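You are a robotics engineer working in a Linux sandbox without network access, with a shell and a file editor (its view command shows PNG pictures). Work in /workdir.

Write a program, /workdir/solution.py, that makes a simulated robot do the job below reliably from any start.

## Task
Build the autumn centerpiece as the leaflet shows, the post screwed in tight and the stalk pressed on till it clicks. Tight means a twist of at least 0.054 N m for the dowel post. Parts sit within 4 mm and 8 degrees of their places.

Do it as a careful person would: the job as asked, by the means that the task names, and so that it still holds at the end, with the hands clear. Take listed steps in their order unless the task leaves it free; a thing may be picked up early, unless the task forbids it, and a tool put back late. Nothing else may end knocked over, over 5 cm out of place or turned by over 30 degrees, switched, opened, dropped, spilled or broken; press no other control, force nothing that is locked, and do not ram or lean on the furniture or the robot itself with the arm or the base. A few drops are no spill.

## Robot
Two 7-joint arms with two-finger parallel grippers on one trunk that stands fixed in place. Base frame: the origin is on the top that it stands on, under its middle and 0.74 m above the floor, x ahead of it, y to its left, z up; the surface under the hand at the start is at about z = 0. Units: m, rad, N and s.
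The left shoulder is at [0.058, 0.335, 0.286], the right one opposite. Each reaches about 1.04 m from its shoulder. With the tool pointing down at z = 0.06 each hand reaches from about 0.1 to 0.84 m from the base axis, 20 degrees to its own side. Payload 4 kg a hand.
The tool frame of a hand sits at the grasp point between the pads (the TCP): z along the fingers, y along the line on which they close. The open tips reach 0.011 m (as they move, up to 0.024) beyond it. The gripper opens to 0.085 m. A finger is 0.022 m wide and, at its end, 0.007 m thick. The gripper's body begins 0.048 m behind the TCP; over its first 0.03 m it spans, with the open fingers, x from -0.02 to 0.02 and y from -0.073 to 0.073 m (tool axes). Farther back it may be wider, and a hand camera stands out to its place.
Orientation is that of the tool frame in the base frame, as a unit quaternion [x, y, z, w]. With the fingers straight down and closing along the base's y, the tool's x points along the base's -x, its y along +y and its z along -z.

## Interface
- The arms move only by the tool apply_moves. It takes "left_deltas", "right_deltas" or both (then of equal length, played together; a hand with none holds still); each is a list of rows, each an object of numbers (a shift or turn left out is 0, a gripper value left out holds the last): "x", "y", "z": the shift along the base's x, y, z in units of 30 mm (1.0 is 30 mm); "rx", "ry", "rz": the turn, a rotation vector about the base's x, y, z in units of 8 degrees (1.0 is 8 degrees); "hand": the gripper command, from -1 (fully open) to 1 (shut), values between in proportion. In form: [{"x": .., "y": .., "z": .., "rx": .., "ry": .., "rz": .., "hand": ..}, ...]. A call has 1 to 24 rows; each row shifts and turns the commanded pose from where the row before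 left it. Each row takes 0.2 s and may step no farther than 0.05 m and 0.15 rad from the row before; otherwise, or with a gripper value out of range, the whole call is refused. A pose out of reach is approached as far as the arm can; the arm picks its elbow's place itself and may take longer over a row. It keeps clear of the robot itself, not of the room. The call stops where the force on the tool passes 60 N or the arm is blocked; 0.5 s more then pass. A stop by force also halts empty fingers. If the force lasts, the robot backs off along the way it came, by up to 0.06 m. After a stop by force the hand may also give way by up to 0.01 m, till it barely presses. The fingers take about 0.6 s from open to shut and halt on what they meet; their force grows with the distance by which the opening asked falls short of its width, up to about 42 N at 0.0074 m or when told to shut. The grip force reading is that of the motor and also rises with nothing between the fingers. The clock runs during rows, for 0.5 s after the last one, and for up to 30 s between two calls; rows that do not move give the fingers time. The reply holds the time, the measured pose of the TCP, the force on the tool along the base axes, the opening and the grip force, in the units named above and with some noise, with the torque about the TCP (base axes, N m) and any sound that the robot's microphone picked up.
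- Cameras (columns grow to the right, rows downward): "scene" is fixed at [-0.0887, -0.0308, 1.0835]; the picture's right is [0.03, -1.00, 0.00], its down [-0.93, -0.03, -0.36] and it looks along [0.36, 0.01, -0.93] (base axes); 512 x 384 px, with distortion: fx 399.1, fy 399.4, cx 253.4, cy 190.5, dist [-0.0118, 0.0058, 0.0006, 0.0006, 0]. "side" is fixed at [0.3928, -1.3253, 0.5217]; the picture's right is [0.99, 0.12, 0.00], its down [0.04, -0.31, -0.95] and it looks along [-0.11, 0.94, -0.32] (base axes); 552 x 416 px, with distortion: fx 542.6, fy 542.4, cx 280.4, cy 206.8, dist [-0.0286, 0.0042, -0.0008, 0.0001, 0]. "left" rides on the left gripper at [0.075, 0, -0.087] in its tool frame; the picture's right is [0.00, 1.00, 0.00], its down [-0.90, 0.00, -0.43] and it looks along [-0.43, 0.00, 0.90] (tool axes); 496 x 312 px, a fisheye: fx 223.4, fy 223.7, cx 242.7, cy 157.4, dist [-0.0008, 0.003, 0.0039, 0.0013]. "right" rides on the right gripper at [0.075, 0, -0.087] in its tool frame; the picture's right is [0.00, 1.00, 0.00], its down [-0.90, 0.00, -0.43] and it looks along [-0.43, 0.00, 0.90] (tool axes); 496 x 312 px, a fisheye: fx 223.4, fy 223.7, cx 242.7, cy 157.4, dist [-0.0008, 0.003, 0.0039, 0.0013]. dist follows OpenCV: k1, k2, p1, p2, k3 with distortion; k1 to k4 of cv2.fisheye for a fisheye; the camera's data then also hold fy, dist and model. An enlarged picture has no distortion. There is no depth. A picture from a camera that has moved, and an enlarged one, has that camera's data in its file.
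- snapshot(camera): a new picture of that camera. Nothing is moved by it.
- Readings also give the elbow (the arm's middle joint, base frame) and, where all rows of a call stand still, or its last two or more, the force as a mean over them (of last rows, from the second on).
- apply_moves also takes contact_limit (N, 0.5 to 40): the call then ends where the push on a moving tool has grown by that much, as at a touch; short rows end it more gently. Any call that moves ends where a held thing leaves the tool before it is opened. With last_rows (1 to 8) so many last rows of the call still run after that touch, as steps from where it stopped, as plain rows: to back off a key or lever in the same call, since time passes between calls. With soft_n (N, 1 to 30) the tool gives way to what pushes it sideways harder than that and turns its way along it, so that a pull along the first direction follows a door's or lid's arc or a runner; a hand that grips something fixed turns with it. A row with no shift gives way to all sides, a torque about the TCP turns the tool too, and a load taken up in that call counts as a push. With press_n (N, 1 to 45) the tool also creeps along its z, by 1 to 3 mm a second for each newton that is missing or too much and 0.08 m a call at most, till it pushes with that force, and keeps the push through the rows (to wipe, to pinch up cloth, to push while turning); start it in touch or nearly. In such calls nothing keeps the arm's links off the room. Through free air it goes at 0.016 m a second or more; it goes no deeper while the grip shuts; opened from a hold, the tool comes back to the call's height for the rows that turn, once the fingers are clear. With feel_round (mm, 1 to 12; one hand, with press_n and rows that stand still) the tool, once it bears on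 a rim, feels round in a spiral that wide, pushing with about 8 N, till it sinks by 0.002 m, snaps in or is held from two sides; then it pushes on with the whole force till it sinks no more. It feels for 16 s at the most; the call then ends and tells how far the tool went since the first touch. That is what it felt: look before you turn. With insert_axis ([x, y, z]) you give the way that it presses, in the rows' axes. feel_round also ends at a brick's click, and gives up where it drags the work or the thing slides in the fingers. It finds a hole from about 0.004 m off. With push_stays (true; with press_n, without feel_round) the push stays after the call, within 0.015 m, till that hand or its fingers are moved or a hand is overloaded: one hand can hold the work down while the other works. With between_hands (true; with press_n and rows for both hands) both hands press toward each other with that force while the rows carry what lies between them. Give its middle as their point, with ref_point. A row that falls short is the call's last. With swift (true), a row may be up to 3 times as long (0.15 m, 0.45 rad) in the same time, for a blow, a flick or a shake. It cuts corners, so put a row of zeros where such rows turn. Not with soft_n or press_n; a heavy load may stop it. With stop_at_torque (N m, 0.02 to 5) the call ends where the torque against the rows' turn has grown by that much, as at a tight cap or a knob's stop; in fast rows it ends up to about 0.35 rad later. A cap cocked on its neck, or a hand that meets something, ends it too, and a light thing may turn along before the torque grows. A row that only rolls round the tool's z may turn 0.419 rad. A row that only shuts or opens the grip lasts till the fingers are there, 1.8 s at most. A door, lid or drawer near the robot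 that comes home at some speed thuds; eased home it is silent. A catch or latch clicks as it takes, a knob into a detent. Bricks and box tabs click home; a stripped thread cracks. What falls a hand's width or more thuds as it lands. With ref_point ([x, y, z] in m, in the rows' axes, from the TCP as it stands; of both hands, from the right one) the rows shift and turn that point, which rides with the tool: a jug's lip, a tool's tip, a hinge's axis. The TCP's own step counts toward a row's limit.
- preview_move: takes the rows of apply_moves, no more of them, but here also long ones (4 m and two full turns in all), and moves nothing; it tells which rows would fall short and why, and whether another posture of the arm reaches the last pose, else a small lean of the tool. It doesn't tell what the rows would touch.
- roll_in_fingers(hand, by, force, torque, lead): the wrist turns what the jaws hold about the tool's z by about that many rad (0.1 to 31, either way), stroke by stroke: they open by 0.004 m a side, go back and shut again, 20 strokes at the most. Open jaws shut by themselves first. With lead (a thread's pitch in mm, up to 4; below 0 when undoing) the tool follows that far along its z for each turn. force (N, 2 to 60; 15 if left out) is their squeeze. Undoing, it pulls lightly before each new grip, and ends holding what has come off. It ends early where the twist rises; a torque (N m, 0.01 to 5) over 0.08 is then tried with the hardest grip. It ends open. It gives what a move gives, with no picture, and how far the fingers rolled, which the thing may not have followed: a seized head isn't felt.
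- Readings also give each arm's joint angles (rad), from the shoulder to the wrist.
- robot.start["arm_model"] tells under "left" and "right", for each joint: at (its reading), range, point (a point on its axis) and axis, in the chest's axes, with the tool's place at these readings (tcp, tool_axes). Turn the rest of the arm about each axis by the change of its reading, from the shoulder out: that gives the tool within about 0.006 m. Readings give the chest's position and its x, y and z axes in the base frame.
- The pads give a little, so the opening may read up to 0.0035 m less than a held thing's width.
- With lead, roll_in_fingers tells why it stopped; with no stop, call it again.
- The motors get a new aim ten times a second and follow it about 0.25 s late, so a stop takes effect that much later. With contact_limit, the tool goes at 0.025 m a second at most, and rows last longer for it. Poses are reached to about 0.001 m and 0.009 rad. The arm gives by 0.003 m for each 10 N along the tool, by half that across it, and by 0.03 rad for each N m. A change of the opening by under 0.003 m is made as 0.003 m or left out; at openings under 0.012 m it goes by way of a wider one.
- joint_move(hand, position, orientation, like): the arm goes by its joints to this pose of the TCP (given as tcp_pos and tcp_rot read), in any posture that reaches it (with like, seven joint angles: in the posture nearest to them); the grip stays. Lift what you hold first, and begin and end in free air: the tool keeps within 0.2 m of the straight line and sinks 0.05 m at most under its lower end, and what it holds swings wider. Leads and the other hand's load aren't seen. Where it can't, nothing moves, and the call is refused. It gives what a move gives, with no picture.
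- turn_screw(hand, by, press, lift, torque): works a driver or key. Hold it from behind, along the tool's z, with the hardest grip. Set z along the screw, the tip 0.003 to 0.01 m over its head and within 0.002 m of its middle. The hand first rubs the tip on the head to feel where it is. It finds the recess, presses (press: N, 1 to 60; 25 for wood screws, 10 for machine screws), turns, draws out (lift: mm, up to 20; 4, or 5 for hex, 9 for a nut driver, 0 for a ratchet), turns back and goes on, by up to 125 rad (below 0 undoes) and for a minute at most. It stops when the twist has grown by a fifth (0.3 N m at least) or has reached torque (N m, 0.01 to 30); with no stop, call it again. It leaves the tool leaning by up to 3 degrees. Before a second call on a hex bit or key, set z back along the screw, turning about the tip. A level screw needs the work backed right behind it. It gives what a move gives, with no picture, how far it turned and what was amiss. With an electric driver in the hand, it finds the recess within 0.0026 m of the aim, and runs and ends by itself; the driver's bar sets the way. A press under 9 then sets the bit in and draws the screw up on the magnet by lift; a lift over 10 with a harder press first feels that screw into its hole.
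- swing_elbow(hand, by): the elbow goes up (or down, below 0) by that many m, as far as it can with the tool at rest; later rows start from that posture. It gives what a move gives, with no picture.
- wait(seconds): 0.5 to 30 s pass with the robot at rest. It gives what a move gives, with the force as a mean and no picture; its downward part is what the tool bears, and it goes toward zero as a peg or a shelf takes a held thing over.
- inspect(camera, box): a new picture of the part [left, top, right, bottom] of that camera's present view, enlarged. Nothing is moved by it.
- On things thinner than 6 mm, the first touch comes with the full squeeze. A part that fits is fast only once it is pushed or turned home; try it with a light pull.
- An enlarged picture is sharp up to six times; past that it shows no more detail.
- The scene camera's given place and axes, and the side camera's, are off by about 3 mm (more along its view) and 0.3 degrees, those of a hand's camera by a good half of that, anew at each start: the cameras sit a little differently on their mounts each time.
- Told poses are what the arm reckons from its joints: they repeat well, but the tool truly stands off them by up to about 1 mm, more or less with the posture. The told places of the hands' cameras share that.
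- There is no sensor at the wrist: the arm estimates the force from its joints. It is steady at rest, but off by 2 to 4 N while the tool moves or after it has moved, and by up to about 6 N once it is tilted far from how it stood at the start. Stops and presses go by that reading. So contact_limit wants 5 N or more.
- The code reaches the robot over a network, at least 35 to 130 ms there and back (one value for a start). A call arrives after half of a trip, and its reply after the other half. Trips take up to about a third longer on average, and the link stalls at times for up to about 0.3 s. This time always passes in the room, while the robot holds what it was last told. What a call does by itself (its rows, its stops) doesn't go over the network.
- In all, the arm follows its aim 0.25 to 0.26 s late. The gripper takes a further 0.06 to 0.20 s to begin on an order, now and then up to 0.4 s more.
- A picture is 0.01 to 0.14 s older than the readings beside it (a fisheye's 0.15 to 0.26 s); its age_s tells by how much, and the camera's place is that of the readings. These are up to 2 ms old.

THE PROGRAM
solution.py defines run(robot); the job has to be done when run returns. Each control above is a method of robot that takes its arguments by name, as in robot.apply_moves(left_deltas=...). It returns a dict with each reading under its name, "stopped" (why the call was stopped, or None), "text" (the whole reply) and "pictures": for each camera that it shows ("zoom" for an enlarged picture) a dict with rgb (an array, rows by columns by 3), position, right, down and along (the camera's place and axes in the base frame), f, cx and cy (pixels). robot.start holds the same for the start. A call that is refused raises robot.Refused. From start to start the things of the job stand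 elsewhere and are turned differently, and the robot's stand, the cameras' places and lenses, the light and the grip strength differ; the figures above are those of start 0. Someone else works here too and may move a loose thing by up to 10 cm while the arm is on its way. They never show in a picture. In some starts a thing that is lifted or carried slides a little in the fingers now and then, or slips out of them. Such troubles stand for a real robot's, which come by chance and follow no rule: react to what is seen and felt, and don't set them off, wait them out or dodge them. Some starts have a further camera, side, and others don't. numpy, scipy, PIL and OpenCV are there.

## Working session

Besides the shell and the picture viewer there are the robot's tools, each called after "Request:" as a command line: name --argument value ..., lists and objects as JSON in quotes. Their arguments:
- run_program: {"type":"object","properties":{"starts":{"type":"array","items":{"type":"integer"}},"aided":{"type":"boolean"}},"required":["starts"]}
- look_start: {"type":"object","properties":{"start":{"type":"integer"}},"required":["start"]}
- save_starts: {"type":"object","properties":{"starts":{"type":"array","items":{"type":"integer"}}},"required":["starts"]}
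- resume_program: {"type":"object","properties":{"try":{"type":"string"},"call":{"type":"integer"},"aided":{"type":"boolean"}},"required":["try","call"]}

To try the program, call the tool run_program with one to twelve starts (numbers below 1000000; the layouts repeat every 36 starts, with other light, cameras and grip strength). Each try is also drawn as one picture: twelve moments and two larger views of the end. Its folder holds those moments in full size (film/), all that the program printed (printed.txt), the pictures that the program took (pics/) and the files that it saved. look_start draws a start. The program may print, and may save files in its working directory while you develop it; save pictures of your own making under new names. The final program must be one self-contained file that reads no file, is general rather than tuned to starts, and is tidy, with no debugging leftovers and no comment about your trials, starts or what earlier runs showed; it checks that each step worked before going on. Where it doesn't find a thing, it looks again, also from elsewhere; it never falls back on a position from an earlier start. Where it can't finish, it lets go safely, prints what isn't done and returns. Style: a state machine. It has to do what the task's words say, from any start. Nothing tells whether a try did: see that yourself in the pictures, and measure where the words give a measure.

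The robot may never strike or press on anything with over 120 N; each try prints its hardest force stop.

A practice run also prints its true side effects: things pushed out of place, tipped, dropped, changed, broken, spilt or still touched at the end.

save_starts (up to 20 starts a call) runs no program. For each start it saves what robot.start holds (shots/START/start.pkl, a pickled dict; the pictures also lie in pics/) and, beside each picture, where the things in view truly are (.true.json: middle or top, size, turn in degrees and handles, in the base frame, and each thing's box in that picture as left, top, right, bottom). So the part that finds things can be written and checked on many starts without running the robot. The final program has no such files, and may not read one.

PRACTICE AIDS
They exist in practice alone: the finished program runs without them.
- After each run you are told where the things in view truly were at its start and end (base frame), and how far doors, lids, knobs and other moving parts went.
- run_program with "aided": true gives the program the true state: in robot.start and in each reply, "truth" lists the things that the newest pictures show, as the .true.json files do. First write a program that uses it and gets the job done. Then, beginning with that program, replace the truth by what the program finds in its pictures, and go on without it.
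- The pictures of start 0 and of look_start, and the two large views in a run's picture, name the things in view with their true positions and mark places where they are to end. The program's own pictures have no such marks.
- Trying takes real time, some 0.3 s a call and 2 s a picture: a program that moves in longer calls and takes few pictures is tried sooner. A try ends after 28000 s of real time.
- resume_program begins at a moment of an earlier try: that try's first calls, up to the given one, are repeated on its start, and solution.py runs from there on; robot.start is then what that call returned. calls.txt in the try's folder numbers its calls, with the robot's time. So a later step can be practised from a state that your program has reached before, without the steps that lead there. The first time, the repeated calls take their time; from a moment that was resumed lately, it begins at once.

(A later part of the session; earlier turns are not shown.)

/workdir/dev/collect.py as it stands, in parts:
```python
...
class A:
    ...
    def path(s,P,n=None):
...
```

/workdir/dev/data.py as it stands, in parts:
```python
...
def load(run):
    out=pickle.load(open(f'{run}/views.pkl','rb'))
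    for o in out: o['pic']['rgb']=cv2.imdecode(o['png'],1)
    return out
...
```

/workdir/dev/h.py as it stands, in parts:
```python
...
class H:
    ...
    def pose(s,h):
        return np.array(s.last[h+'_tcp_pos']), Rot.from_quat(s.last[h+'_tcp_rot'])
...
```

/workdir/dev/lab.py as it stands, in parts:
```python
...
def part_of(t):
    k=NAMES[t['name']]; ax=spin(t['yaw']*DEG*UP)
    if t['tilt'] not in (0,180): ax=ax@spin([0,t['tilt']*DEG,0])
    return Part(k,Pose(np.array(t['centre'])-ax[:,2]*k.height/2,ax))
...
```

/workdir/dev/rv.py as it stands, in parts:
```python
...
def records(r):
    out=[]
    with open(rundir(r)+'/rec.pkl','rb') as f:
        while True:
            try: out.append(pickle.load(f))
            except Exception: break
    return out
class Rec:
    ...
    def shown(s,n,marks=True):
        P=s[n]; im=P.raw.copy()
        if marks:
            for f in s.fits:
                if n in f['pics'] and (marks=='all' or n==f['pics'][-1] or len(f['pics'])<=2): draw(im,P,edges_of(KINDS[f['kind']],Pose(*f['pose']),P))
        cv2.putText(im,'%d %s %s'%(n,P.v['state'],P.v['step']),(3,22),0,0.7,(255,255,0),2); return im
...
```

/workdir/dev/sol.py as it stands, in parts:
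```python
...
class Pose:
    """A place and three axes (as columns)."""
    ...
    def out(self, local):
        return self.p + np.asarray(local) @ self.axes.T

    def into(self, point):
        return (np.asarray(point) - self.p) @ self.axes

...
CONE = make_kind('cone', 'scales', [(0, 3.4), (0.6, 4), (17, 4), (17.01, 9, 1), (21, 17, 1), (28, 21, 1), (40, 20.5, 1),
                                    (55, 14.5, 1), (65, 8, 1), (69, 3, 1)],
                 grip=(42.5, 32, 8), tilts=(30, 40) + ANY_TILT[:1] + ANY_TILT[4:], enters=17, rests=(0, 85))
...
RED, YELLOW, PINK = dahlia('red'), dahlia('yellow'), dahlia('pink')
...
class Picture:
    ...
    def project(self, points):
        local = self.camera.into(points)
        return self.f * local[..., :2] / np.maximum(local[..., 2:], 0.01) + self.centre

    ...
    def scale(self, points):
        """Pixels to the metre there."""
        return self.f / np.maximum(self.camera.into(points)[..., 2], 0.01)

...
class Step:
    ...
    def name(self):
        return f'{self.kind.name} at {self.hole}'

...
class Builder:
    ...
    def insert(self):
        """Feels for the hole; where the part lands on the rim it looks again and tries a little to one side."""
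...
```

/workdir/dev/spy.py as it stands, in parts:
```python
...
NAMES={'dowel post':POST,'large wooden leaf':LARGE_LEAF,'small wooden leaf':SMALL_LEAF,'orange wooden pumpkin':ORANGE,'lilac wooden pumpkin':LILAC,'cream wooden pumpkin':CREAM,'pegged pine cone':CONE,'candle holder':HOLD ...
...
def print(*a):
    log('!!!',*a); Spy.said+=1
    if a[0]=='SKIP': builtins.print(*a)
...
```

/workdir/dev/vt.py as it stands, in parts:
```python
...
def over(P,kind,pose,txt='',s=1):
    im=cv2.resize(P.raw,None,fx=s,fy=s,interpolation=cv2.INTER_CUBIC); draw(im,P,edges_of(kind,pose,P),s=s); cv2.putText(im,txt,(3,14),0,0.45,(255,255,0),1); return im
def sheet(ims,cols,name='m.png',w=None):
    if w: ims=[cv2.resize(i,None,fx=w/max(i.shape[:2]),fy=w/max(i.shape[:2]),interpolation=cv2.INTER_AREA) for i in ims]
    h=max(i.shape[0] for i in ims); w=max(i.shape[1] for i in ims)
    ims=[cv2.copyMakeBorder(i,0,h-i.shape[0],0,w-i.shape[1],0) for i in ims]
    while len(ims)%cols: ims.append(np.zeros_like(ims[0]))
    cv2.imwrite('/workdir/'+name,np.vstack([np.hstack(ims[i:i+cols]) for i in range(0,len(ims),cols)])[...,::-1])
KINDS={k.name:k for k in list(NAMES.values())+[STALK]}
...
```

```bash
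cd /workdir && python3 - <<'E'
import pickle,numpy as np
np.set_printoptions(precision=4,suppress=True,linewidth=200)
s=pickle.load(open('shots/0/start.pkl','rb'))
print(s.keys())
for side in('left','right'):
    m=s['arm_model'][side]; print(side,m.keys() if isinstance(m,dict) else type(m))
    print(m)
print(s['text'])
E
```

```text
dict_keys(['stopped', 'text', 'clock', 'left_tcp_pos', 'left_tcp_rot', 'left_wrist_force', 'left_wrist_torque', 'left_grip_width', 'left_gripper_force', 'left_joint angles', 'left_elbow', 'right_tcp_pos', 'right_tcp_rot', 'right_wrist_force', 'right_wrist_torque', 'right_grip_width', 'right_gripper_force', 'right_joint angles', 'right_elbow', 'chest position', 'chest axes', 'pictures', 'arm_model'])
left dict_keys(['at', 'range', 'point', 'axis', 'slides', 'tcp', 'tool_axes'])
{'at': [-0.32515, 0.53233, -0.93393, 1.47777, 0.4311, 1.35054, 2.50367], 'range': [[-3.05433, 3.05433], [-2.19911, 2.19911], [-3.05433, 3.05433], [0.03491, 2.53073], [-3.05433, 3.05433], [-2.04204, 2.04204], [-3.05433, 3.05433]], 'point': [[0.06, 0.33, -0.1283], [0.0583, 0.3351, 0.0], [0.1574, 0.3752, 0.1813], [0.2556, 0.4043, 0.3652], [0.416, 0.2784, 0.3218], [0.499, 0.2167, 0.2985], [0.4985, 0.2167, 0.131]], 'axis': [[0.0, 0.0, -1.0], [-0.3195, 0.9476, 0.0], [0.4809, 0.1621, 0.8616], [0.4664, 0.7849, -0.408], [0.7839, -0.5804, -0.2204], [0.595, 0.8037, -0.0005], [-0.0019, 0.0009, -1.0]], 'slides': [False, False, False, False, False, False, False], 'tcp': [0.4983, 0.2169, -0.011], 'tool_axes': [[-1.0, -0.0007, 0.0019], [-0.0007, 1.0, 0.0009], [-0.0019, 0.0009, -1.0]]}
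right dict_keys(['at', 'range', 'point', 'axis', 'slides', 'tcp', 'tool_axes'])
{'at': [-0.14207, 0.32271, -0.77877, 1.50831, 0.22777, 1.40412, 2.4925], 'range': [[-3.05433, 3.05433], [-2.19911, 2.19911], [-3.05433, 3.05433], [0.03491, 2.53073], [-3.05433, 3.05433], [-2.04204, 2.04204], [-3.05433, 3.05433]], 'point': [[0.06, -0.33, -0.1283], [0.0592, -0.3353, 0.0], [0.1244, -0.3511, 0.1996], [0.1868, -0.3554, 0.4005], [0.3471, -0.2262, 0.3673], [0.4302, -0.1629, 0.3497], [0.4301, -0.1628, 0.1823]], 'axis': [[0.0, 0.0, 1.0], [0.1416, 0.9899, 0.0], [-0.3139, 0.0449, -0.9484], [-0.5587, 0.7989, 0.2227], [-0.7858, -0.5958, 0.166], [-0.6042, 0.7969, 0.0], [0.0001, 0.0, 1.0]], 'slides': [False, False, False, False, False, False, False], 'tcp': [0.4301, -0.1628, 0.0402], 'tool_axes': [[-1.0, 0.0004, 0.0001], [0.0004, 1.0, 0.0], [-0.0001, 0.0, -1.0]]}
clock: 0.0
left_tcp_pos: [0.4982, 0.217, 0.2747]
left_tcp_rot: [0.0, 1.0, 0.0, -0.001]
left_wrist_force: [0.0, 0.0, 0.0]
left_wrist_torque: [0.0, 0.0, 0.0]
left_grip_width: 0.0853
left_gripper_force: 0.1
left_joint angles: [-0.325, 0.532, -0.934, 1.478, 0.431, 1.351, 2.503]
left_elbow: [0.256, 0.4041, 0.6508]
right_tcp_pos: [0.4302, -0.1628, 0.326]
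right_tcp_rot: [0.0, 1.0, 0.0, 0.0]
right_wrist_force: [0.0, 0.0, 0.0]
right_wrist_torque: [0.0, 0.0, 0.0]
right_grip_width: 0.0853
right_gripper_force: 0.1
right_joint angles: [-0.141, 0.323, -0.778, 1.508, 0.229, 1.403, 2.492]
right_elbow: [0.187, -0.355, 0.686]
chest position: [0.0001, -0.0, 0.2856]
chest axes: [[1.0, 0.0, 0.0], [0.0, 1.0, 0.0], [0.0, 0.0, 1.0]]
```

```bash
cd /workdir && grep -v '~~' runs/018_start11/log.txt | sed -n '/== cone at cone left/,$p' | cut -c1-170 | head -60
```

```text
  487 == cone at cone left #303 real 850
  492     apply_moves #304  head pan, tilt: [0.108, 1.19] F [-0.2  0.7 -3.0] z 270.7
  494     apply_moves #306  head pan, tilt: [0.108, 1.19] F [1.6 1.0 0.4] z 168.2
  495     apply_moves #308  head pan, tilt: [0.108, 1.19] F [0.2 0.4 1.1] z 167.7
  495     locate cone pics [92, 93] 1.16+0.94 err [-0.3 -0.2  3.6] tilt 2/0
  495     plan left  tilt 0 price 0.9 w 42 cost 2.1+1.9 open 58 drop 0 #312
  501     apply_moves #313  head pan, tilt: [0.108, 1.19] F [0.8 1.0 1.0] z 104.2
  503     apply_moves #315  head pan, tilt: [0.108, 1.19] F [1.2 0.8 2.4] z 71.6
  504     apply_moves #316  head pan, tilt: [0.108, 1.19] F [0.0 0.1 1.5] z 58.5
  506     apply_moves #317  head pan, tilt: [0.108, 1.19] F [0.0 0.0 1.5] z 58.4
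  508     apply_moves #318  head pan, tilt: [0.108, 1.19] F [ 1.5  0.4 -0.1] z 94.0
  508     load d[-0.4  0.2  0.3] 0.6deg cone pics [96] 1.07+0.92 err [-0.6 -0.5  2.7] tilt 2/2
  512     apply_moves #322  head pan, tilt: [0.108, 1.19] F [1.1 0.9 1.6] z 95.9
  514     apply_moves #325  head pan, tilt: [0.108, 1.19] F [2.3 0.5 2.5] z 107.1
  514     guide plank pics [97, 98] 1.10+0.48 err [ 0.4  0.6 -0.9] tilt 0/0
  514     load d[-0.0 -0.1  0.5] 0.9deg cone pics [99] 1.09+0.95 err [-0.8 -0.2  2.3] tilt 1/4
  518     apply_moves #329  head pan, tilt: [0.108, 1.19] F [1.7 0.5 2.0] z 90.0
  519     apply_moves #330  head pan, tilt: [0.108, 1.19] F [2.0 0.7 1.9] z 89.9
  519     load d[-0.1 -0.1  0.3] 0.7deg cone pics [100] 1.01+0.94 err [-1.4 -0.5  1.9] tilt 0/4
  519     guide plank pics [97, 98, 100] 1.00+0.43 err [ 0.4  0.6 -1.0] tilt 0/0
  521     apply_moves #332  head pan, tilt: [0.108, 1.19] F [1.4 2.2 1.7] z 80.8
  522     apply_moves #333 stopped in row 4 (left hand): touch head pan, tilt: [0.108, 1.19] F [-0.3  0.8  0.7] z 79.0
  523     apply_moves #334  head pan, tilt: [0.108, 1.19] F [1.2 0.5 1.2] z 88.2
  523     load d[-0.3 -0.5 -0.2] 0.9deg cone pics [101] 1.01+0.94 err [-1.0 -0.5  1.3] tilt 1/6
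  523     guide plank pics [97, 98, 101] 1.00+0.42 err [ 0.4  0.6 -0.9] tilt 0/0
  525     apply_moves #336  head pan, tilt: [0.108, 1.19] F [0.8 1.5 1.3] z 81.1
  527     apply_moves #337 stopped in row 5 (left hand): touch head pan, tilt: [0.108, 1.19] F [0.9 0.4 1.4] z 78.6
  528     apply_moves #338  head pan, tilt: [0.108, 1.19] F [2.4 0.4 1.3] z 87.4
  528     load d[-0.4 -0.3 -0.2] 0.7deg cone pics [102] 1.02+0.94 err [-0.8 -0.1  1.7] tilt 1/6
  528     guide plank pics [97, 98, 102] 0.99+0.42 err [ 0.4  0.6 -1.0] tilt 0/0
  530     apply_moves #340  head pan, tilt: [0.108, 1.19] F [0.8 0.3 0.5] z 81.6
  531     apply_moves #341 stopped in row 4 (left hand): touch head pan, tilt: [0.108, 1.19] F [1.3 1.4 2.0] z 78.7
  532     apply_moves #342  head pan, tilt: [0.108, 1.19] F [0.8 0.5 1.3] z 86.8
  532     load d[-0.3 -0.2 -0.1] 0.6deg cone pics [103] 1.02+0.93 err [-1.8  0.3  1.2] tilt 1/6
  532     guide plank pics [97, 98, 103] 0.99+0.42 err [ 0.4  0.6 -1.0] tilt 0/0
  534     apply_moves #344  head pan, tilt: [0.108, 1.19] F [1.6 0.0 0.8] z 80.7
  535     apply_moves #345 stopped in row 5 (left hand): touch head pan, tilt: [0.108, 1.19] F [1.1 0.3 1.9] z 78.0
  536     apply_moves #346  head pan, tilt: [0.108, 1.19] F [0.6 0.9 0.4] z 87.6
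  536     load d[-0.4 -0.2 -0.2] 0.6deg cone pics [104] 1.00+0.96 err [-1.4  0.6  1.3] tilt 0/6
  536     guide plank pics [97, 98, 104] 0.99+0.42 err [ 0.4  0.6 -0.8] tilt 0/0
  538     apply_moves #348  head pan, tilt: [0.108, 1.19] F [1.5 0.6 1.0] z 81.3
  540     apply_moves #349 stopped in row 4 (left hand): touch head pan, tilt: [0.108, 1.19] F [2.2 1.6 3.9] z 77.6
  540     apply_moves #350  head pan, tilt: [0.108, 1.19] F [1.4 0.3 0.9] z 87.0
  540     load d[-0.2 -0.3 -0.1] 0.6deg cone pics [105] 1.02+0.95 err [-1.3  1.2  0.7] tilt 0/6
  540     guide plank pics [97, 98, 105] 0.97+0.40 err [ 0.4  0.6 -1.0] tilt 0/0
  542     apply_moves #352  head pan, tilt: [0.108, 1.19] F [1.4 0.4 0.5] z 80.4
  544     apply_moves #353 stopped in row 5 (left hand): touch head pan, tilt: [0.108, 1.19] F [0.7 0.7 3.3] z 77.7
  545     apply_moves #354  head pan, tilt: [0.108, 1.19] F [0.7 0.2 1.6] z 86.4
  545     load d[-0.2 -0.3 -0.1] 0.5deg cone pics [106] 1.01+0.96 err [-1.8  0.9  1.1] tilt 1/6
  545     guide plank pics [97, 98, 106] 0.99+0.40 err [ 0.4  0.5 -0.8] tilt 0/0
  547     apply_moves #356  head pan, tilt: [0.108, 1.19] F [1.7 1.9 1.1] z 80.3
  548     apply_moves #357 stopped in row 5 (left hand): touch head pan, tilt: [0.108, 1.19] F [ 1.4 -0.1  3.9] z 77.8
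  549     apply_moves #358  head pan, tilt: [0.108, 1.19] F [1.1 0.5 0.6] z 86.1
  549     load d[-0.1 -0.3 -0.0] 0.4deg cone pics [107] 1.03+0.97 err [-1.4  0.5  0.8] tilt 0/6
  549     guide plank pics [97, 98, 107] 0.98+0.41 err [ 0.4  0.6 -1.0] tilt 0/0
  551     apply_moves #360  head pan, tilt: [0.108, 1.19] F [1.5 1.1 1.5] z 80.8
  552     apply_moves #361 stopped in row 5 (left hand): touch head pan, tilt: [0.108, 1.19] F [1.6 0.4 1.9] z 77.3
  553     apply_moves #362  head pan, tilt: [0.108, 1.19] F [0.7 0.3 0.5] z 86.9
  553 !!! insert: the cone does not go in
  553    recover #362
```

```bash
cd /workdir && for s in 0 4 9; do echo "#### $s"; grep -v '~~' runs/018_start$s/log.txt | sed -n '/== cone at cone left/,/== holder/p' | cut -c1-150 | head -38; done
```

```text
#### 0
  526 == cone at cone left #328 real 946
  535     locate cone pics [101, 102] 1.22+0.93 err [-1.0  0.8  3.1] tilt 3/0
  535     plan right  tilt 0 price 0.9 w 42 cost 1.2+1.4 open 58 drop 0 #337
  553     load d[-0.4  0.2  0.3] 0.7deg cone pics [105] 1.12+0.99 err [0.3 1.2 2.9] tilt 2/1
  562     guide plank pics [106, 107] 1.13+0.72 err [-0.7  0.1 -1.0] tilt 0/0
  562     load d[-0.4 -0.2  0.3] 0.5deg cone pics [108] 1.08+0.95 err [-1.0 -0.0  3.7] tilt 1/3
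  566     load d[-0.2  0.1  0.2] 0.3deg cone pics [109] 0.98+0.96 err [-1.0  0.5  2.1] tilt 1/2
  566     guide plank pics [106, 107, 109] 1.06+0.70 err [-0.8  0.2 -0.8] tilt 0/0
  570     insert foot z 22.9 F [-2.3  2.3 -1.1] w 42.2 #359
  572     apply_moves #360 stopped in row 4 (right hand): touch  F [0.1 0.0 0.4] z 62.0
  572     lower foot z 15.3 F [0.1 0.0 0.4] w 42.2 #360
  574     check cone pics [110] 1.03+0.98 err [-0.5  0.9 -0.5] tilt 1/0
  574 == cone at cone right #363 real 1010
  582     locate cone pics [111, 112] 1.25+0.97 err [-0.5  1.3  2.2] tilt 3/0
  582     plan left  tilt -0 price 0.9 w 42 cost 1.2+1.4 open 58 drop 0 #372
  597     load d[-4.1  1.0  0.1] 7.5deg cone pics [115] 1.03+0.67 err [-0.3  0.5  2.8] tilt 8/1
  604     guide plank pics [116, 117] 1.11+0.68 err [ 0.1  1.5 -0.4] tilt 0/0
  604     load d[-0.0 -0.4  0.2] 0.6deg cone pics [118] 1.06+0.98 err [-0.2  0.9  2.2] tilt 0/7
  609     load d[-0.3 -0.2 -0.0] 0.3deg cone pics [119] 0.94+0.98 err [-0.6  1.3  2.3] tilt 0/8
  609     guide plank pics [116, 117, 119] 1.03+0.64 err [ 0.1  1.5 -0.4] tilt 0/0
  613     apply_moves #393 stopped in row 5 (left hand): touch  F [-0.5  0.6  2.1] z 80.1
  614     load d[-0.2 -0.1 -0.0] 0.3deg cone pics [120] 0.93+0.98 err [-1.4  1.1  2.5] tilt 1/9
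  614     guide plank pics [116, 117, 120] 1.06+0.63 err [ 0.1  1.5 -0.5] tilt 0/0
  617     apply_moves #397 stopped in row 4 (left hand): touch  F [-1.0  2.5  1.8] z 80.1
  618     load d[-0.2 -0.3 -0.0] 0.2deg cone pics [121] 0.94+0.98 err [-1.8  0.4  2.2] tilt 0/10
  618     guide plank pics [116, 117, 121] 1.05+0.64 err [ 0.0  1.6 -0.4] tilt 0/0
  621     apply_moves #401 stopped in row 4 (left hand): touch  F [-1.1  0.9  2.5] z 80.2
  622     load d[-0.3 -0.2  0.0] 0.3deg cone pics [122] 0.96+0.98 err [-1.4  0.6  2.4] tilt 0/10
  622     guide plank pics [116, 117, 122] 1.02+0.63 err [ 0.1  1.6 -0.4] tilt 0/0
  626     apply_moves #405 stopped in row 5 (left hand): touch  F [-0.8 -0.5  1.1] z 80.0
  627     load d[-0.0 -0.3 -0.0] 0.3deg cone pics [123] 0.96+0.98 err [-2.0  1.1  2.5] tilt 1/11
  627     guide plank pics [116, 117, 123] 1.07+0.64 err [ 0.0  1.6 -0.4] tilt 0/0
  630     apply_moves #409 stopped in row 4 (left hand): touch  F [ 0.1 -1.0  1.4] z 79.7
  631     load d[-0.0 -0.1 -0.1] 0.2deg cone pics [124] 0.95+0.97 err [-1.2  0.0  2.7] tilt 1/14
  631     guide plank pics [116, 117, 124] 1.04+0.64 err [ 0.1  1.6 -0.5] tilt 0/0
  635     apply_moves #413 stopped in row 5 (left hand): touch  F [-0.5 -0.7  0.6] z 79.2
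  636     load d[ 0.0 -0.1 -0.1] 0.4deg cone pics [125] 0.98+0.97 err [-1.4  0.4  1.9] tilt 1/17
  636     guide plank pics [116, 117, 125] 1.04+0.64 err [ 0.1  1.5 -0.5] tilt 0/0
#### 4
  931 == cone at cone left #577 real 1464
  938     locate cone pics [176, 177] 1.17+0.96 err [-0.3  0.2  3.3] tilt 4/0
  938     plan left  tilt 30 price 0.0 w 42 cost 0.5+1.6 open 58 drop 0 #586
  952     load d[ 0.1 -1.4 -0.1] 2.0deg cone pics [180] 0.91+0.93 err [0.3 0.2 2.5] tilt 2/0
  961     guide plank pics [181, 182] 1.08+0.41 err [ 0.2  0.3 -1.1] tilt 0/0
  961     load d[-16.1  -1.7   9.2] 16.0deg cone pics [183] 0.81+0.98 err [-5.8 -7.7  1.4] tilt 16/2
  966     load d[-0.1 -0.3 -0.0] 0.3deg cone pics [184] 0.84+0.97 err [-5.5 -7.5 -0.7] tilt 1/17
  966     guide plank pics [181, 182, 184] 1.03+0.37 err [ 0.3  0.2 -1.1] tilt 0/0
  971     insert foot z 27.0 F [ 0.3 -1.2 11.2] w 41.9 #607
  972     lower foot z 7.5 F [-0.3 -2.5  9.6] w 40.3 #608
  976     check cone pics [185] 0.80+0.82 err [ 1.0  8.9 -0.4] tilt 1/99
  976 == cone at cone right #611 real 1532
  987     locate cone pics [186, 187] 1.21+0.88 err [-0.8  1.1  2.7] tilt 3/0
  987     plan right  tilt 0 price 0.9 w 42 cost 1.0+0.8 open 58 drop 0 #620
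 1005     load d[-0.4  0.3  0.4] 0.6deg cone pics [190] 0.99+0.71 err [-0.5  0.6  1.5] tilt 2/0
 1012     guide plank pics [191, 192] 1.10+0.67 err [-0.3 -1.4 -0.3] tilt 0/0
 1012     load d[-0.7 -0.2 -0.3] 0.4deg cone pics [193] 0.96+0.74 err [-1.0  1.3  1.9] tilt 0/2
 1017     load d[-0.3  0.2  0.4] 0.6deg cone pics [194] 0.98+0.84 err [-1.2  1.3  1.3] tilt 1/2
 1017     guide plank pics [191, 192, 194] 1.08+0.61 err [-0.2 -1.3 -0.1] tilt 0/0
 1021     insert foot z 21.6 F [ 0.9  1.0 -0.3] w 41.9 #642
 1023     apply_moves #643 stopped in row 4 (right hand): touch  F [ 2.4 -0.5  1.9] z 60.5
 1023     lower foot z 14.6 F [ 2.4 -0.5  1.9] w 41.9 #643
 1025     check cone pics [195] 1.11+0.83 err [-0.7  1.7  0.5] tilt 1/3
 1025 == holder at holder left #646 real 1590
#### 9
  467 == cone at cone left #285 real 826
  473     locate cone pics [90, 91] 1.28+0.94 err [0.0 0.8 2.4] tilt 2/0
  473     plan right  tilt 30 price 0.0 w 42 cost 0.1+2.0 open 58 drop 0 #293
  485     load d[-0.2 -0.2 -0.3] 0.6deg cone pics [94] 0.91+0.93 err [-0.1  0.3  2.3] tilt 2/0
  495     guide plank pics [95, 96] 1.12+0.39 err [ 0.3 -0.4 -0.7] tilt 0/0
  495     load d[-0.1  0.1 -0.2] 0.4deg cone pics [97] 0.84+0.89 err [ 0.1 -0.1  2.6] tilt 1/1
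  500     load d[-0.0 -0.1  0.0] 0.4deg cone pics [98] 0.83+0.90 err [-0.2 -0.3  3.2] tilt 0/1
  500     guide plank pics [95, 96, 98] 1.19+0.35 err [ 0.3 -0.4 -0.6] tilt 0/0
  504     insert foot z 22.3 F [-0.4  3.5  0.2] w 41.2 #315
  505     apply_moves #316 stopped in row 4 (right hand): touch  F [1.2 1.6 1.2] z 59.5
  505     lower foot z 15.9 F [1.2 1.6 1.2] w 41.2 #316
  508     check cone pics [99] 1.03+0.95 err [0.5 0.6 0.7] tilt 0/0
  508 == cone at cone right #319 real 891
  518     locate cone pics [100, 101] 1.18+0.96 err [0.3 0.2 2.2] tilt 3/0
  518     plan left  tilt 30 price 0.0 w 42 cost 0.3+2.0 open 58 drop 0 #329
  530     load d[ 4.3  0.9 -2.3] 7.4deg cone pics [104] 0.94+0.83 err [-0.2 -0.4  1.5] tilt 5/0
  541     guide plank pics [105, 106] 0.77+0.20 err [ 0.6  2.2 -1.8] tilt 0/0
  541     load d[-0.4 -0.1  0.4] 0.5deg cone pics [107] 0.90+0.82 err [0.2 0.7 1.3] tilt 1/6
  546     load d[0.1 0.2 0.0] 0.3deg cone pics [108] 0.86+0.88 err [-0.4  0.5  2.0] tilt 1/5
  546     guide plank pics [105, 106, 108] 0.86+0.19 err [ 0.3  0.4 -1.2] tilt 0/0
  550     apply_moves #351 stopped in row 5 (left hand): touch  F [-1.4 -1.4  0.1] z 76.5
  551     load d[0.2 0.1 0.1] 0.3deg cone pics [109] 0.84+0.88 err [0.7 0.3 1.1] tilt 1/4
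  551     guide plank pics [105, 106, 109] 0.77+0.18 err [ 0.6  0.5 -1.0] tilt 0/0
  555     apply_moves #355 stopped in row 5 (left hand): touch  F [-1.1  0.2  0.0] z 76.3
  556     load d[0.1 0.0 0.2] 0.1deg cone pics [110] 0.82+0.87 err [-0.2  0.6  1.1] tilt 0/4
  556     guide plank pics [105, 106, 110] 0.86+0.19 err [ 0.5  0.3 -1.3] tilt 0/0
  560     insert foot z 21.4 F [-0.4 -1.0  0.8] w 41.6 #359
  561     lower foot z 14.3 F [-1.2  2.1 10.8] w 41.6 #360
  564     check cone pics [111] 1.02+0.94 err [ 0.2  0.5 -0.4] tilt 1/0
  564 == holder at holder left #363 real 966
```

```bash
cd /workdir && f(){ grep -v '~~\|head pan.*F .* z [0-9.]*$' runs/018_start$1/log.txt | sed -n "/== $2/,/== $3/p" | cut -c1-130 | head -$4; }; f 4 "red dahlia" "pink" 24; f 5 "red dahlia" "pink" 26; f 6 "red dahlia" "pink" 16;  f 9 "yellow dahlia" "pink" 36
```

```text
 1162 == red dahlia at dahlia left #749 real 1741
 1172     locate red dahlia pics [226, 227] 1.13+0.89 err [-12.7   0.3   7.2] tilt 52/0
 1172     plan left  tilt 20 price 0.0 w 41 cost 1.1+0.4 open 52 drop 0 #758
 1190     load d[-0.7 -0.8  0.1] 1.0deg red dahlia pics [230] 0.76+0.81 err [-12.3  -0.3   7.4] tilt 51/0
 1204     guide plank pics [231, 232] 1.66+0.39 err [ 0.0 -0.0 -1.0] tilt 0/0
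 1204     load d[-3.1 18.0  2.9] 22.0deg red dahlia pics [233] 0.84+0.78 err [14.6  3.6 -9.5] tilt 22/52
 1209     load d[-17.4  -6.8   0.8] 19.7deg red dahlia pics [234] 1.11+0.87 err [ 6.1  4.4 -7.5] tilt 20/54
 1209     guide plank pics [231, 232, 234] 1.64+0.45 err [-0.2 -0.2 -1.3] tilt 0/0
 1213     insert foot z 22.4 F [ 0.6  0.2 -0.2] w 40.9 #781
 1214     apply_moves #782 stopped in row 3 (left hand): touch  F [ 0.1  0.2 -0.6] z 87.2
 1214 !!! lower: the red dahlia sticks on its way down
 1214    recover #782
 1222     guide plank pics [235, 236] 1.64+0.36 err [-0.1 -0.0 -1.1] tilt 0/0
 1222     load d[-0.1  0.3  0.0] 0.5deg red dahlia pics [237] 1.08+0.86 err [ 7.4  6.8 -5.6] tilt 0/36
 1227     load d[ 0.5  0.3 -0.1] 0.6deg red dahlia pics [238] 1.04+0.86 err [ 6.6  7.4 -5.4] tilt 1/36
 1227     guide plank pics [235, 236, 238] 1.63+0.38 err [-0.2  0.1 -1.1] tilt 0/0
 1230     insert foot z 22.4 F [ 0.7  0.5 -1.1] w 40.9 #798
 1232     apply_moves #799 stopped in row 3 (left hand): touch  F [ 0.5  1.0 -0.9] z 86.2
 1232     lower foot z 20.2 F [ 0.5  1.0 -0.9] w 40.9 #799
 1239     FAILED red dahlia pics [240, 241] 0.57+0.00 err [ 14.1 -12.0  -2.1] tilt 3/93
 1239 !!! check: the red dahlia does not sit
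 1239    recover #807
 1242 == red dahlia at dahlia left #809 real 1812
 1242    search #809
 1108 == red dahlia at dahlia left #760 real 1739
 1110     apply_moves #762  hardest press of base, trunk or arm so far: 70 N|stops so far: 6 F [-0.1  3.3  2.0] z 174.8
 1112     apply_moves #764  hardest press of base, trunk or arm so far: 70 N|stops so far: 6 F [-0.6  3.2  2.4] z 174.8
 1112     locate red dahlia pics [225, 226] 1.11+0.89 err [-11.1   8.6   3.4] tilt 50/0
 1112     plan left  tilt 10 price 0.6 w 41 cost 0.8+0.1 open 52 drop 0 #768
 1117     apply_moves #769  hardest press of base, trunk or arm so far: 70 N|stops so far: 6 F [-0.6  2.4  1.5] z 122.0
 1120     apply_moves #771  hardest press of base, trunk or arm so far: 70 N|stops so far: 6 F [-2.0  2.4  1.2] z 75.8
 1121     apply_moves #772  hardest press of base, trunk or arm so far: 70 N|stops so far: 6 F [-1.6  2.7  0.5] z 62.1
 1123     apply_moves #773  hardest press of base, trunk or arm so far: 70 N|stops so far: 6 F [-1.7  2.9  0.6] z 62.1
 1125     apply_moves #774  hardest press of base, trunk or arm so far: 70 N|stops so far: 6 F [-0.6  0.5  1.7] z 97.1
 1125     load d[ 0.5  1.1 -0.1] 0.9deg red dahlia pics [229] 0.89+0.21 err [-11.7   8.2   2.4] tilt 49/0
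 1131     apply_moves #778  hardest press of base, trunk or arm so far: 70 N|stops so far: 6 F [0.5 1.6 0.6] z 145.1
 1133     apply_moves #779  hardest press of base, trunk or arm so far: 70 N|stops so far: 6 F [1.5 0.2 2.8] z 115.2
 1135     apply_moves #782  hardest press of base, trunk or arm so far: 70 N|stops so far: 6 F [1.5 0.3 2.7] z 114.8
 1135     guide plank pics [230, 231] 1.07+0.40 err [-0.7  0.4 -0.7] tilt 3/0
 1135     load d[ 0.7  0.1 -0.3] 0.7deg red dahlia pics [232] 0.83+0.18 err [10.5 -2.0 -9.3] tilt 3/49
 1139     apply_moves #786  hardest press of base, trunk or arm so far: 70 N|stops so far: 6 F [0.5 0.4 1.0] z 108.0
 1140     apply_moves #787  hardest press of base, trunk or arm so far: 70 N|stops so far: 6 F [0.5 0.4 1.0] z 108.0
 1140     load d[ 18.2   0.2 -10.1] 24.4deg red dahlia pics [233] 0.89+0.28 err [ 3.7 -1.0 -5.5] tilt 24/48
 1140     guide plank pics [230, 231, 233] 1.02+0.36 err [-0.9  0.2 -1.0] tilt 6/0
 1142     apply_moves #789  hardest press of base, trunk or arm so far: 70 N|stops so far: 6 F [-0.8  2.4  3.7] z 94.7
 1144     apply_moves #790  hardest press of base, trunk or arm so far: 70 N|stops so far: 6 F [ 0.3  1.3 12.3] z 85.1
 1144     insert foot z 25.5 F [ 0.3  1.3 12.3] w 40.3 #790
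 1146     apply_moves #791 stopped in row 4 (left hand): touch hardest press of base, trunk or arm so far: 70 N|stops so far: 6 F 
 1146 !!! lower: the red dahlia sticks on its way down
 1146    recover #791
  892 == red dahlia at dahlia left #564 real 1539
  903     locate red dahlia pics [177, 178] 1.05+0.82 err [-8.3  8.1  9.7] tilt 54/0
  903     plan left  tilt 20 price 0.0 w 41 cost 1.2+0.0 open 52 drop 0 #573
  920     load d[-11.0 -11.6   5.4] 20.7deg red dahlia pics [181] 0.91+0.59 err [-13.3   4.1   5.4] tilt 45/1
  934     guide plank pics [182, 183] 1.02+0.52 err [-0.8 -0.9 -0.6] tilt 0/0
  934     load d[-14.8   1.8   0.2] 15.8deg red dahlia pics [184] 1.16+0.86 err [ 2.7 -8.3 -5.5] tilt 16/45
  939     load d[1.4 0.0 0.5] 0.9deg red dahlia pics [185] 1.11+0.88 err [  1.4 -10.1  -4.3] tilt 1/32
  939     guide plank pics [182, 183, 185] 1.00+0.53 err [-0.7 -0.7 -0.7] tilt 0/0
  943     insert foot z 23.2 F [0.8 0.9 3.4] w 40.8 #596
  945     apply_moves #597 stopped in row 3 (left hand): touch  F [0.8 0.3 0.7] z 90.0
  945 !!! lower: the red dahlia sticks on its way down
  945    recover #597
  953 !!! carry: the left arm fell short by 0.011 m
  953    recover #605
  958 !!! carry: the left arm fell short by 0.011 m
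  958    recover #610
  656 == yellow dahlia at dahlia middle #432 real 1133
  666     locate yellow dahlia pics [132, 133] 1.01+0.67 err [-0.7  2.9 -7.1] tilt 2/0
  666     plan right  tilt 20 price 0.0 w 41 cost 0.1+0.0 open 52 drop 0 #441
  672     FAILED yellow dahlia pics [135] 0.97+0.73 err [ 3.6  5.4 -6.8] tilt 2/0
  672 !!! grasp: the yellow dahlia has moved
  672    recover #443
  675 == yellow dahlia at dahlia middle #445 real 1169
  680     locate yellow dahlia pics [136, 137] 1.02+0.67 err [ 0.5  0.4 -1.4] tilt 1/0
  680     plan right  tilt 20 price 0.0 w 41 cost 0.1+0.0 open 52 drop 0 #453
  690     load d[-0.3 -0.6  0.3] 0.7deg yellow dahlia pics [140] 0.99+0.61 err [ 0.1  0.3 -2.0] tilt 1/0
  698     guide plank pics [141, 142] 1.22+0.26 err [ 0.1 -0.1 -0.9] tilt 3/0
  698     load d[-0.3 -0.0  0.3] 0.3deg yellow dahlia pics [143] 0.98+0.71 err [-1.0 -0.3 -2.1] tilt 3/3
  703     load d[ 0.1  0.0 -0.2] 0.4deg yellow dahlia pics [144] 0.95+0.71 err [-1.0 -0.5 -1.2] tilt 5/5
  703     guide plank pics [141, 142, 144] 1.30+0.26 err [ 0.6 -0.1 -0.7] tilt 5/0
  707     insert foot z 22.6 F [-0.1  1.5  0.7] w 39.6 #474
  708     lower foot z 13.6 F [-2.4  2.5  9.4] w 39.6 #475
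  711     check yellow dahlia pics [145] 1.09+0.74 err [-0.8 -0.4 -0.9] tilt 9/0
  711 == red dahlia at dahlia left #478 real 1268
  719     locate red dahlia pics [146, 147] 0.95+0.86 err [-0.6 -1.9  0.0] tilt 5/0
  719     plan left  tilt 20 price 0.0 w 41 cost 0.3+1.2 open 52 drop 0 #487
  730     load d[-1.3 -1.1  0.7] 1.9deg red dahlia pics [150] 0.98+0.85 err [ 0.2 -0.8 -0.4] tilt 3/1
  740     guide plank pics [151, 152] 0.97+0.20 err [ 1.6 -0.3 -0.1] tilt 9/0
  740     load d[0.3 0.2 0.1] 0.3deg red dahlia pics [153] 0.95+0.64 err [ 0.7  0.3 -1.3] tilt 9/10
  744     load d[-0.3 -0.1 -0.1] 0.1deg red dahlia pics [154] 0.92+0.65 err [ 0.8 -0.0 -1.5] tilt 16/17
  744     guide plank pics [151, 152, 154] 0.87+0.18 err [ 3.5 -0.1 -0.3] tilt 16/0
  748     apply_moves #509 stopped in row 5 (left hand): touch  F [-0.4 -0.2  1.0] z 91.4
  749     load d[-3.5  0.1  2.4] 3.7deg red dahlia pics [155] 0.97+0.72 err [-1.1 -1.0 -2.4] tilt 17/16
  749     FAILED plank pics [151, 152, 155] 0.16+0.22 err [-0.4  0.0 -2.2] tilt 27/0
  749 !!! insert: the plank is not where it was
  749    recover #511
  759     guide plank pics [156, 157] 0.59+0.14 err [ 8.2 -2.0 -1.6] tilt 27/0
  759     load d[ 0.6  0.0 -0.5] 1.0deg red dahlia pics [158] 0.98+0.71 err [-0.3 -1.0 -1.6] tilt 27/26
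  765 !!! carry: the left arm fell short by 0.014 m
  765    recover #523
  773     FAILED plank pics [159, 160] 0.32+0.36 err [21.5 -8.0 -6.2] tilt 45/0
  773 !!! carry: the plank is not where it was
```

```bash
cd /workdir && python3 - <<'E'
import sys; sys.path.insert(0,'dev')
from rv import *
a=Rec('018_start4'); b=Rec('018_start9'); c=Rec('018_start11')
sheet([a.shown(176),a.shown(180),a.shown(183),a.shown(184),b.shown(104),b.shown(108),c.shown(96),c.shown(103)],4,w=400)
E
```

```text
(no output)
```

View /workdir/m.png

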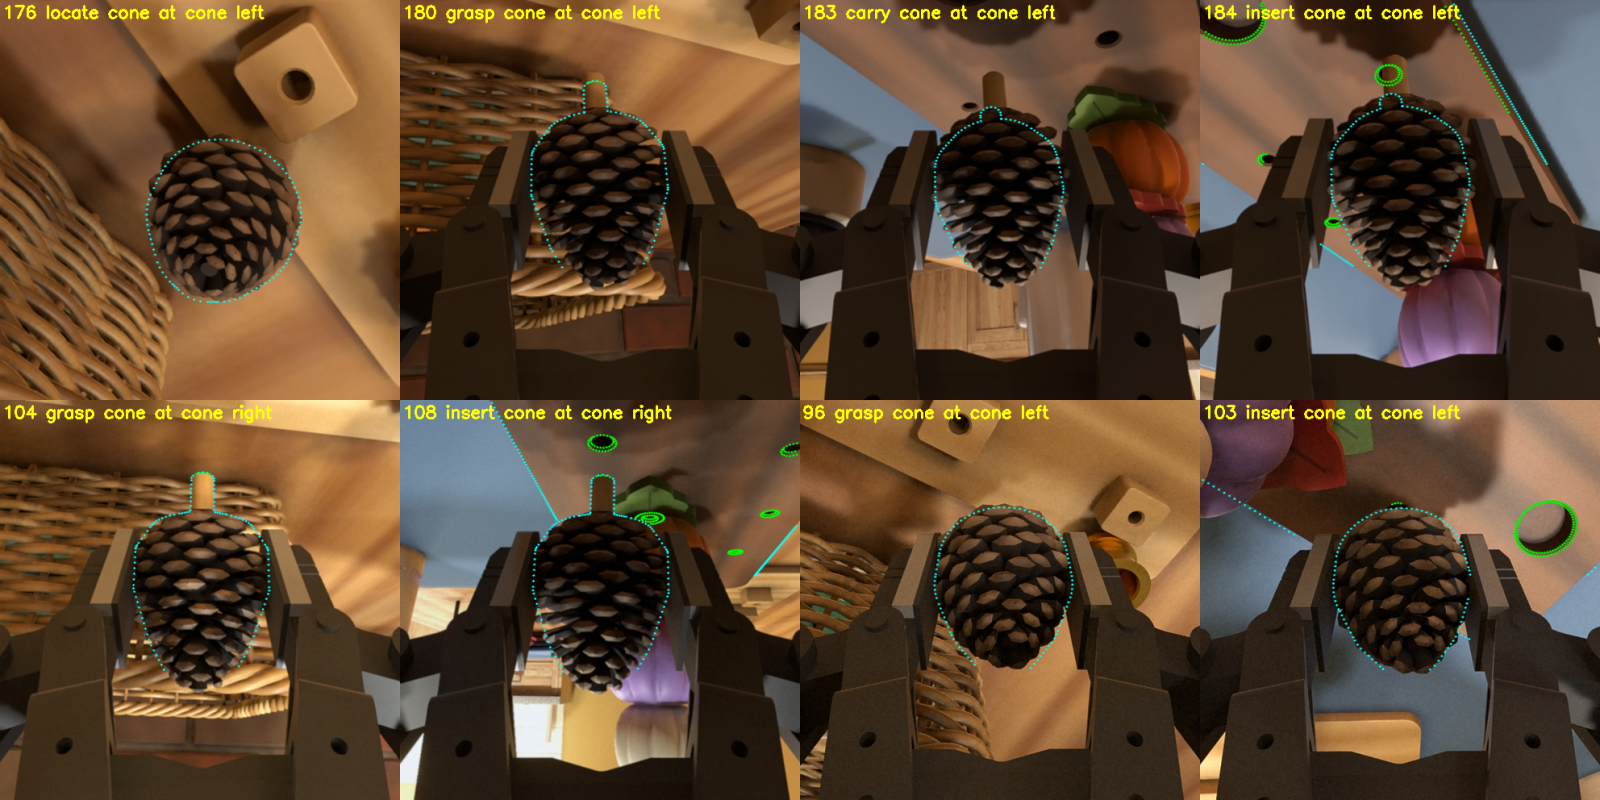

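```bash
cd /workdir && cat > dev/slides.py <<'E'
import sys; sys.path.insert(0,'dev')
from rv import *
np.set_printoptions(precision=1,suppress=True)
first=True
for d in sorted(glob.glob(f'runs/{sys.argv[1]}_start*')):
    if not os.path.exists(d+'/rec.pkl'): continue
    R=[v for v in records(d) if v['type']=='pic']; prev=None; out=[]; n=0
    for v in R:
        if not v['load'] or not v['truth']: prev=None; continue
        k=KINDS[v['load'][0]]; tool=Pose(*v['tool'])
        c=[t for t in v['truth'] if NAMES.get(t['name']) is k]
        if not c: continue
        t=min(c,key=lambda t:np.linalg.norm(tool.p-t['centre']))
        if first and k is CONE: print(t); first=False
        loc=tool.into(t['centre'])*1000
        if prev is None: n+=1
        if prev is not None and v['state']=='carry' and np.linalg.norm(loc-prev[0])>1.8: out.append('%s#%d %s t%d>%d'%(k.name[:6],v['n'],loc-prev[0],prev[1],t['tilt']))
        prev=(loc,t['tilt'])
    print(d[-7:],n,'carries;',' | '.join(out))
E
python3 dev/slides.py 018 | cut -c1-600
```

```text
{'name': 'pegged pine cone', 'centre': [0.471, -0.302, 0.079], 'size': [0.043, 0.043, 0.069], 'yaw': 94.0, 'tilt': 1, 'foot_top_z': [0.044, 0.114]}
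_start0 8 carries; 
_start1 13 carries; 
start10 9 carries; 
start11 7 carries; 
_start2 0 carries; 
_start3 9 carries; red da#110 [ 0.7 -0.3 -3.5] t50>36
_start4 15 carries; 
_start5 14 carries; cone#171 [-0.9 -0.3 -2. ] t19>76 | holder#190 [ 2.5 -0.2  4.2] t90>3 | red da#234 [ 1.  -0.2 -2.3] t48>39 | red da#235 [ 0.5  0.3 -2.2] t39>40 | red da#239 [ 0.   0.9 -2.9] t18>73 | candle#262 [ 9.5 -1.  -4.7] t0>56
_start6 12 carries; post#21 [ 0.6 -0.1  1.7] t0>0 | small #51 [-0.5 -0.3 -2.3] t2>1 | cone#110 [-0.5 -0.1 -3.8] t16>36 | red da#188 [-3.3 -0.7 -2.6] t37>93
_start7 1 carries; 
_start8 11 carries; cream #106 [0.9 0.7 1.5] t1>6 | yellow#126 [ 1.6 -0.1  2.7] t1>1 | pink d#150 [-1.3  0.4 -2. ] t35>36
_start9 12 carries; 
```

```bash
cd /workdir && cat >> dev/rv.py <<'E'
E
python3 - <<'E'
import sys; sys.path.insert(0,'dev')
from rv import *
def tp(P,k):
    c=[t for t in P.v['truth'] if NAMES.get(t['name']) is k]
    t=min(c,key=lambda t:np.linalg.norm(P.focus-t['centre'])); t=dict(t); t['tilt']=0
    return part_of(t).pose
ims=[]
for r,ns,k in (('018_start4',[180,186],CONE),('018_start9',[94,104],CONE),('018_start9',[136,140,146,150],None),):
    R=Rec(r)
    for n in ns:
        P=R[n]; kk=k or (YELLOW if n<145 else RED); pose=tp(P,kk)
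        im=over(P,kk,pose,'%d'%n,2); c=(P.project(pose.out([0,0,kk.height/2]))*2).astype(int); h=int(P.scale(pose.p)*0.052*2)
        im=cv2.copyMakeBorder(im,h,h,h,h,0)[c[1]:c[1]+2*h,c[0]:c[0]+2*h]; ims.append((255*(im/255.)**0.7).astype('u1'))
sheet(ims,4,w=420)
E
```

```text
(no output)
```

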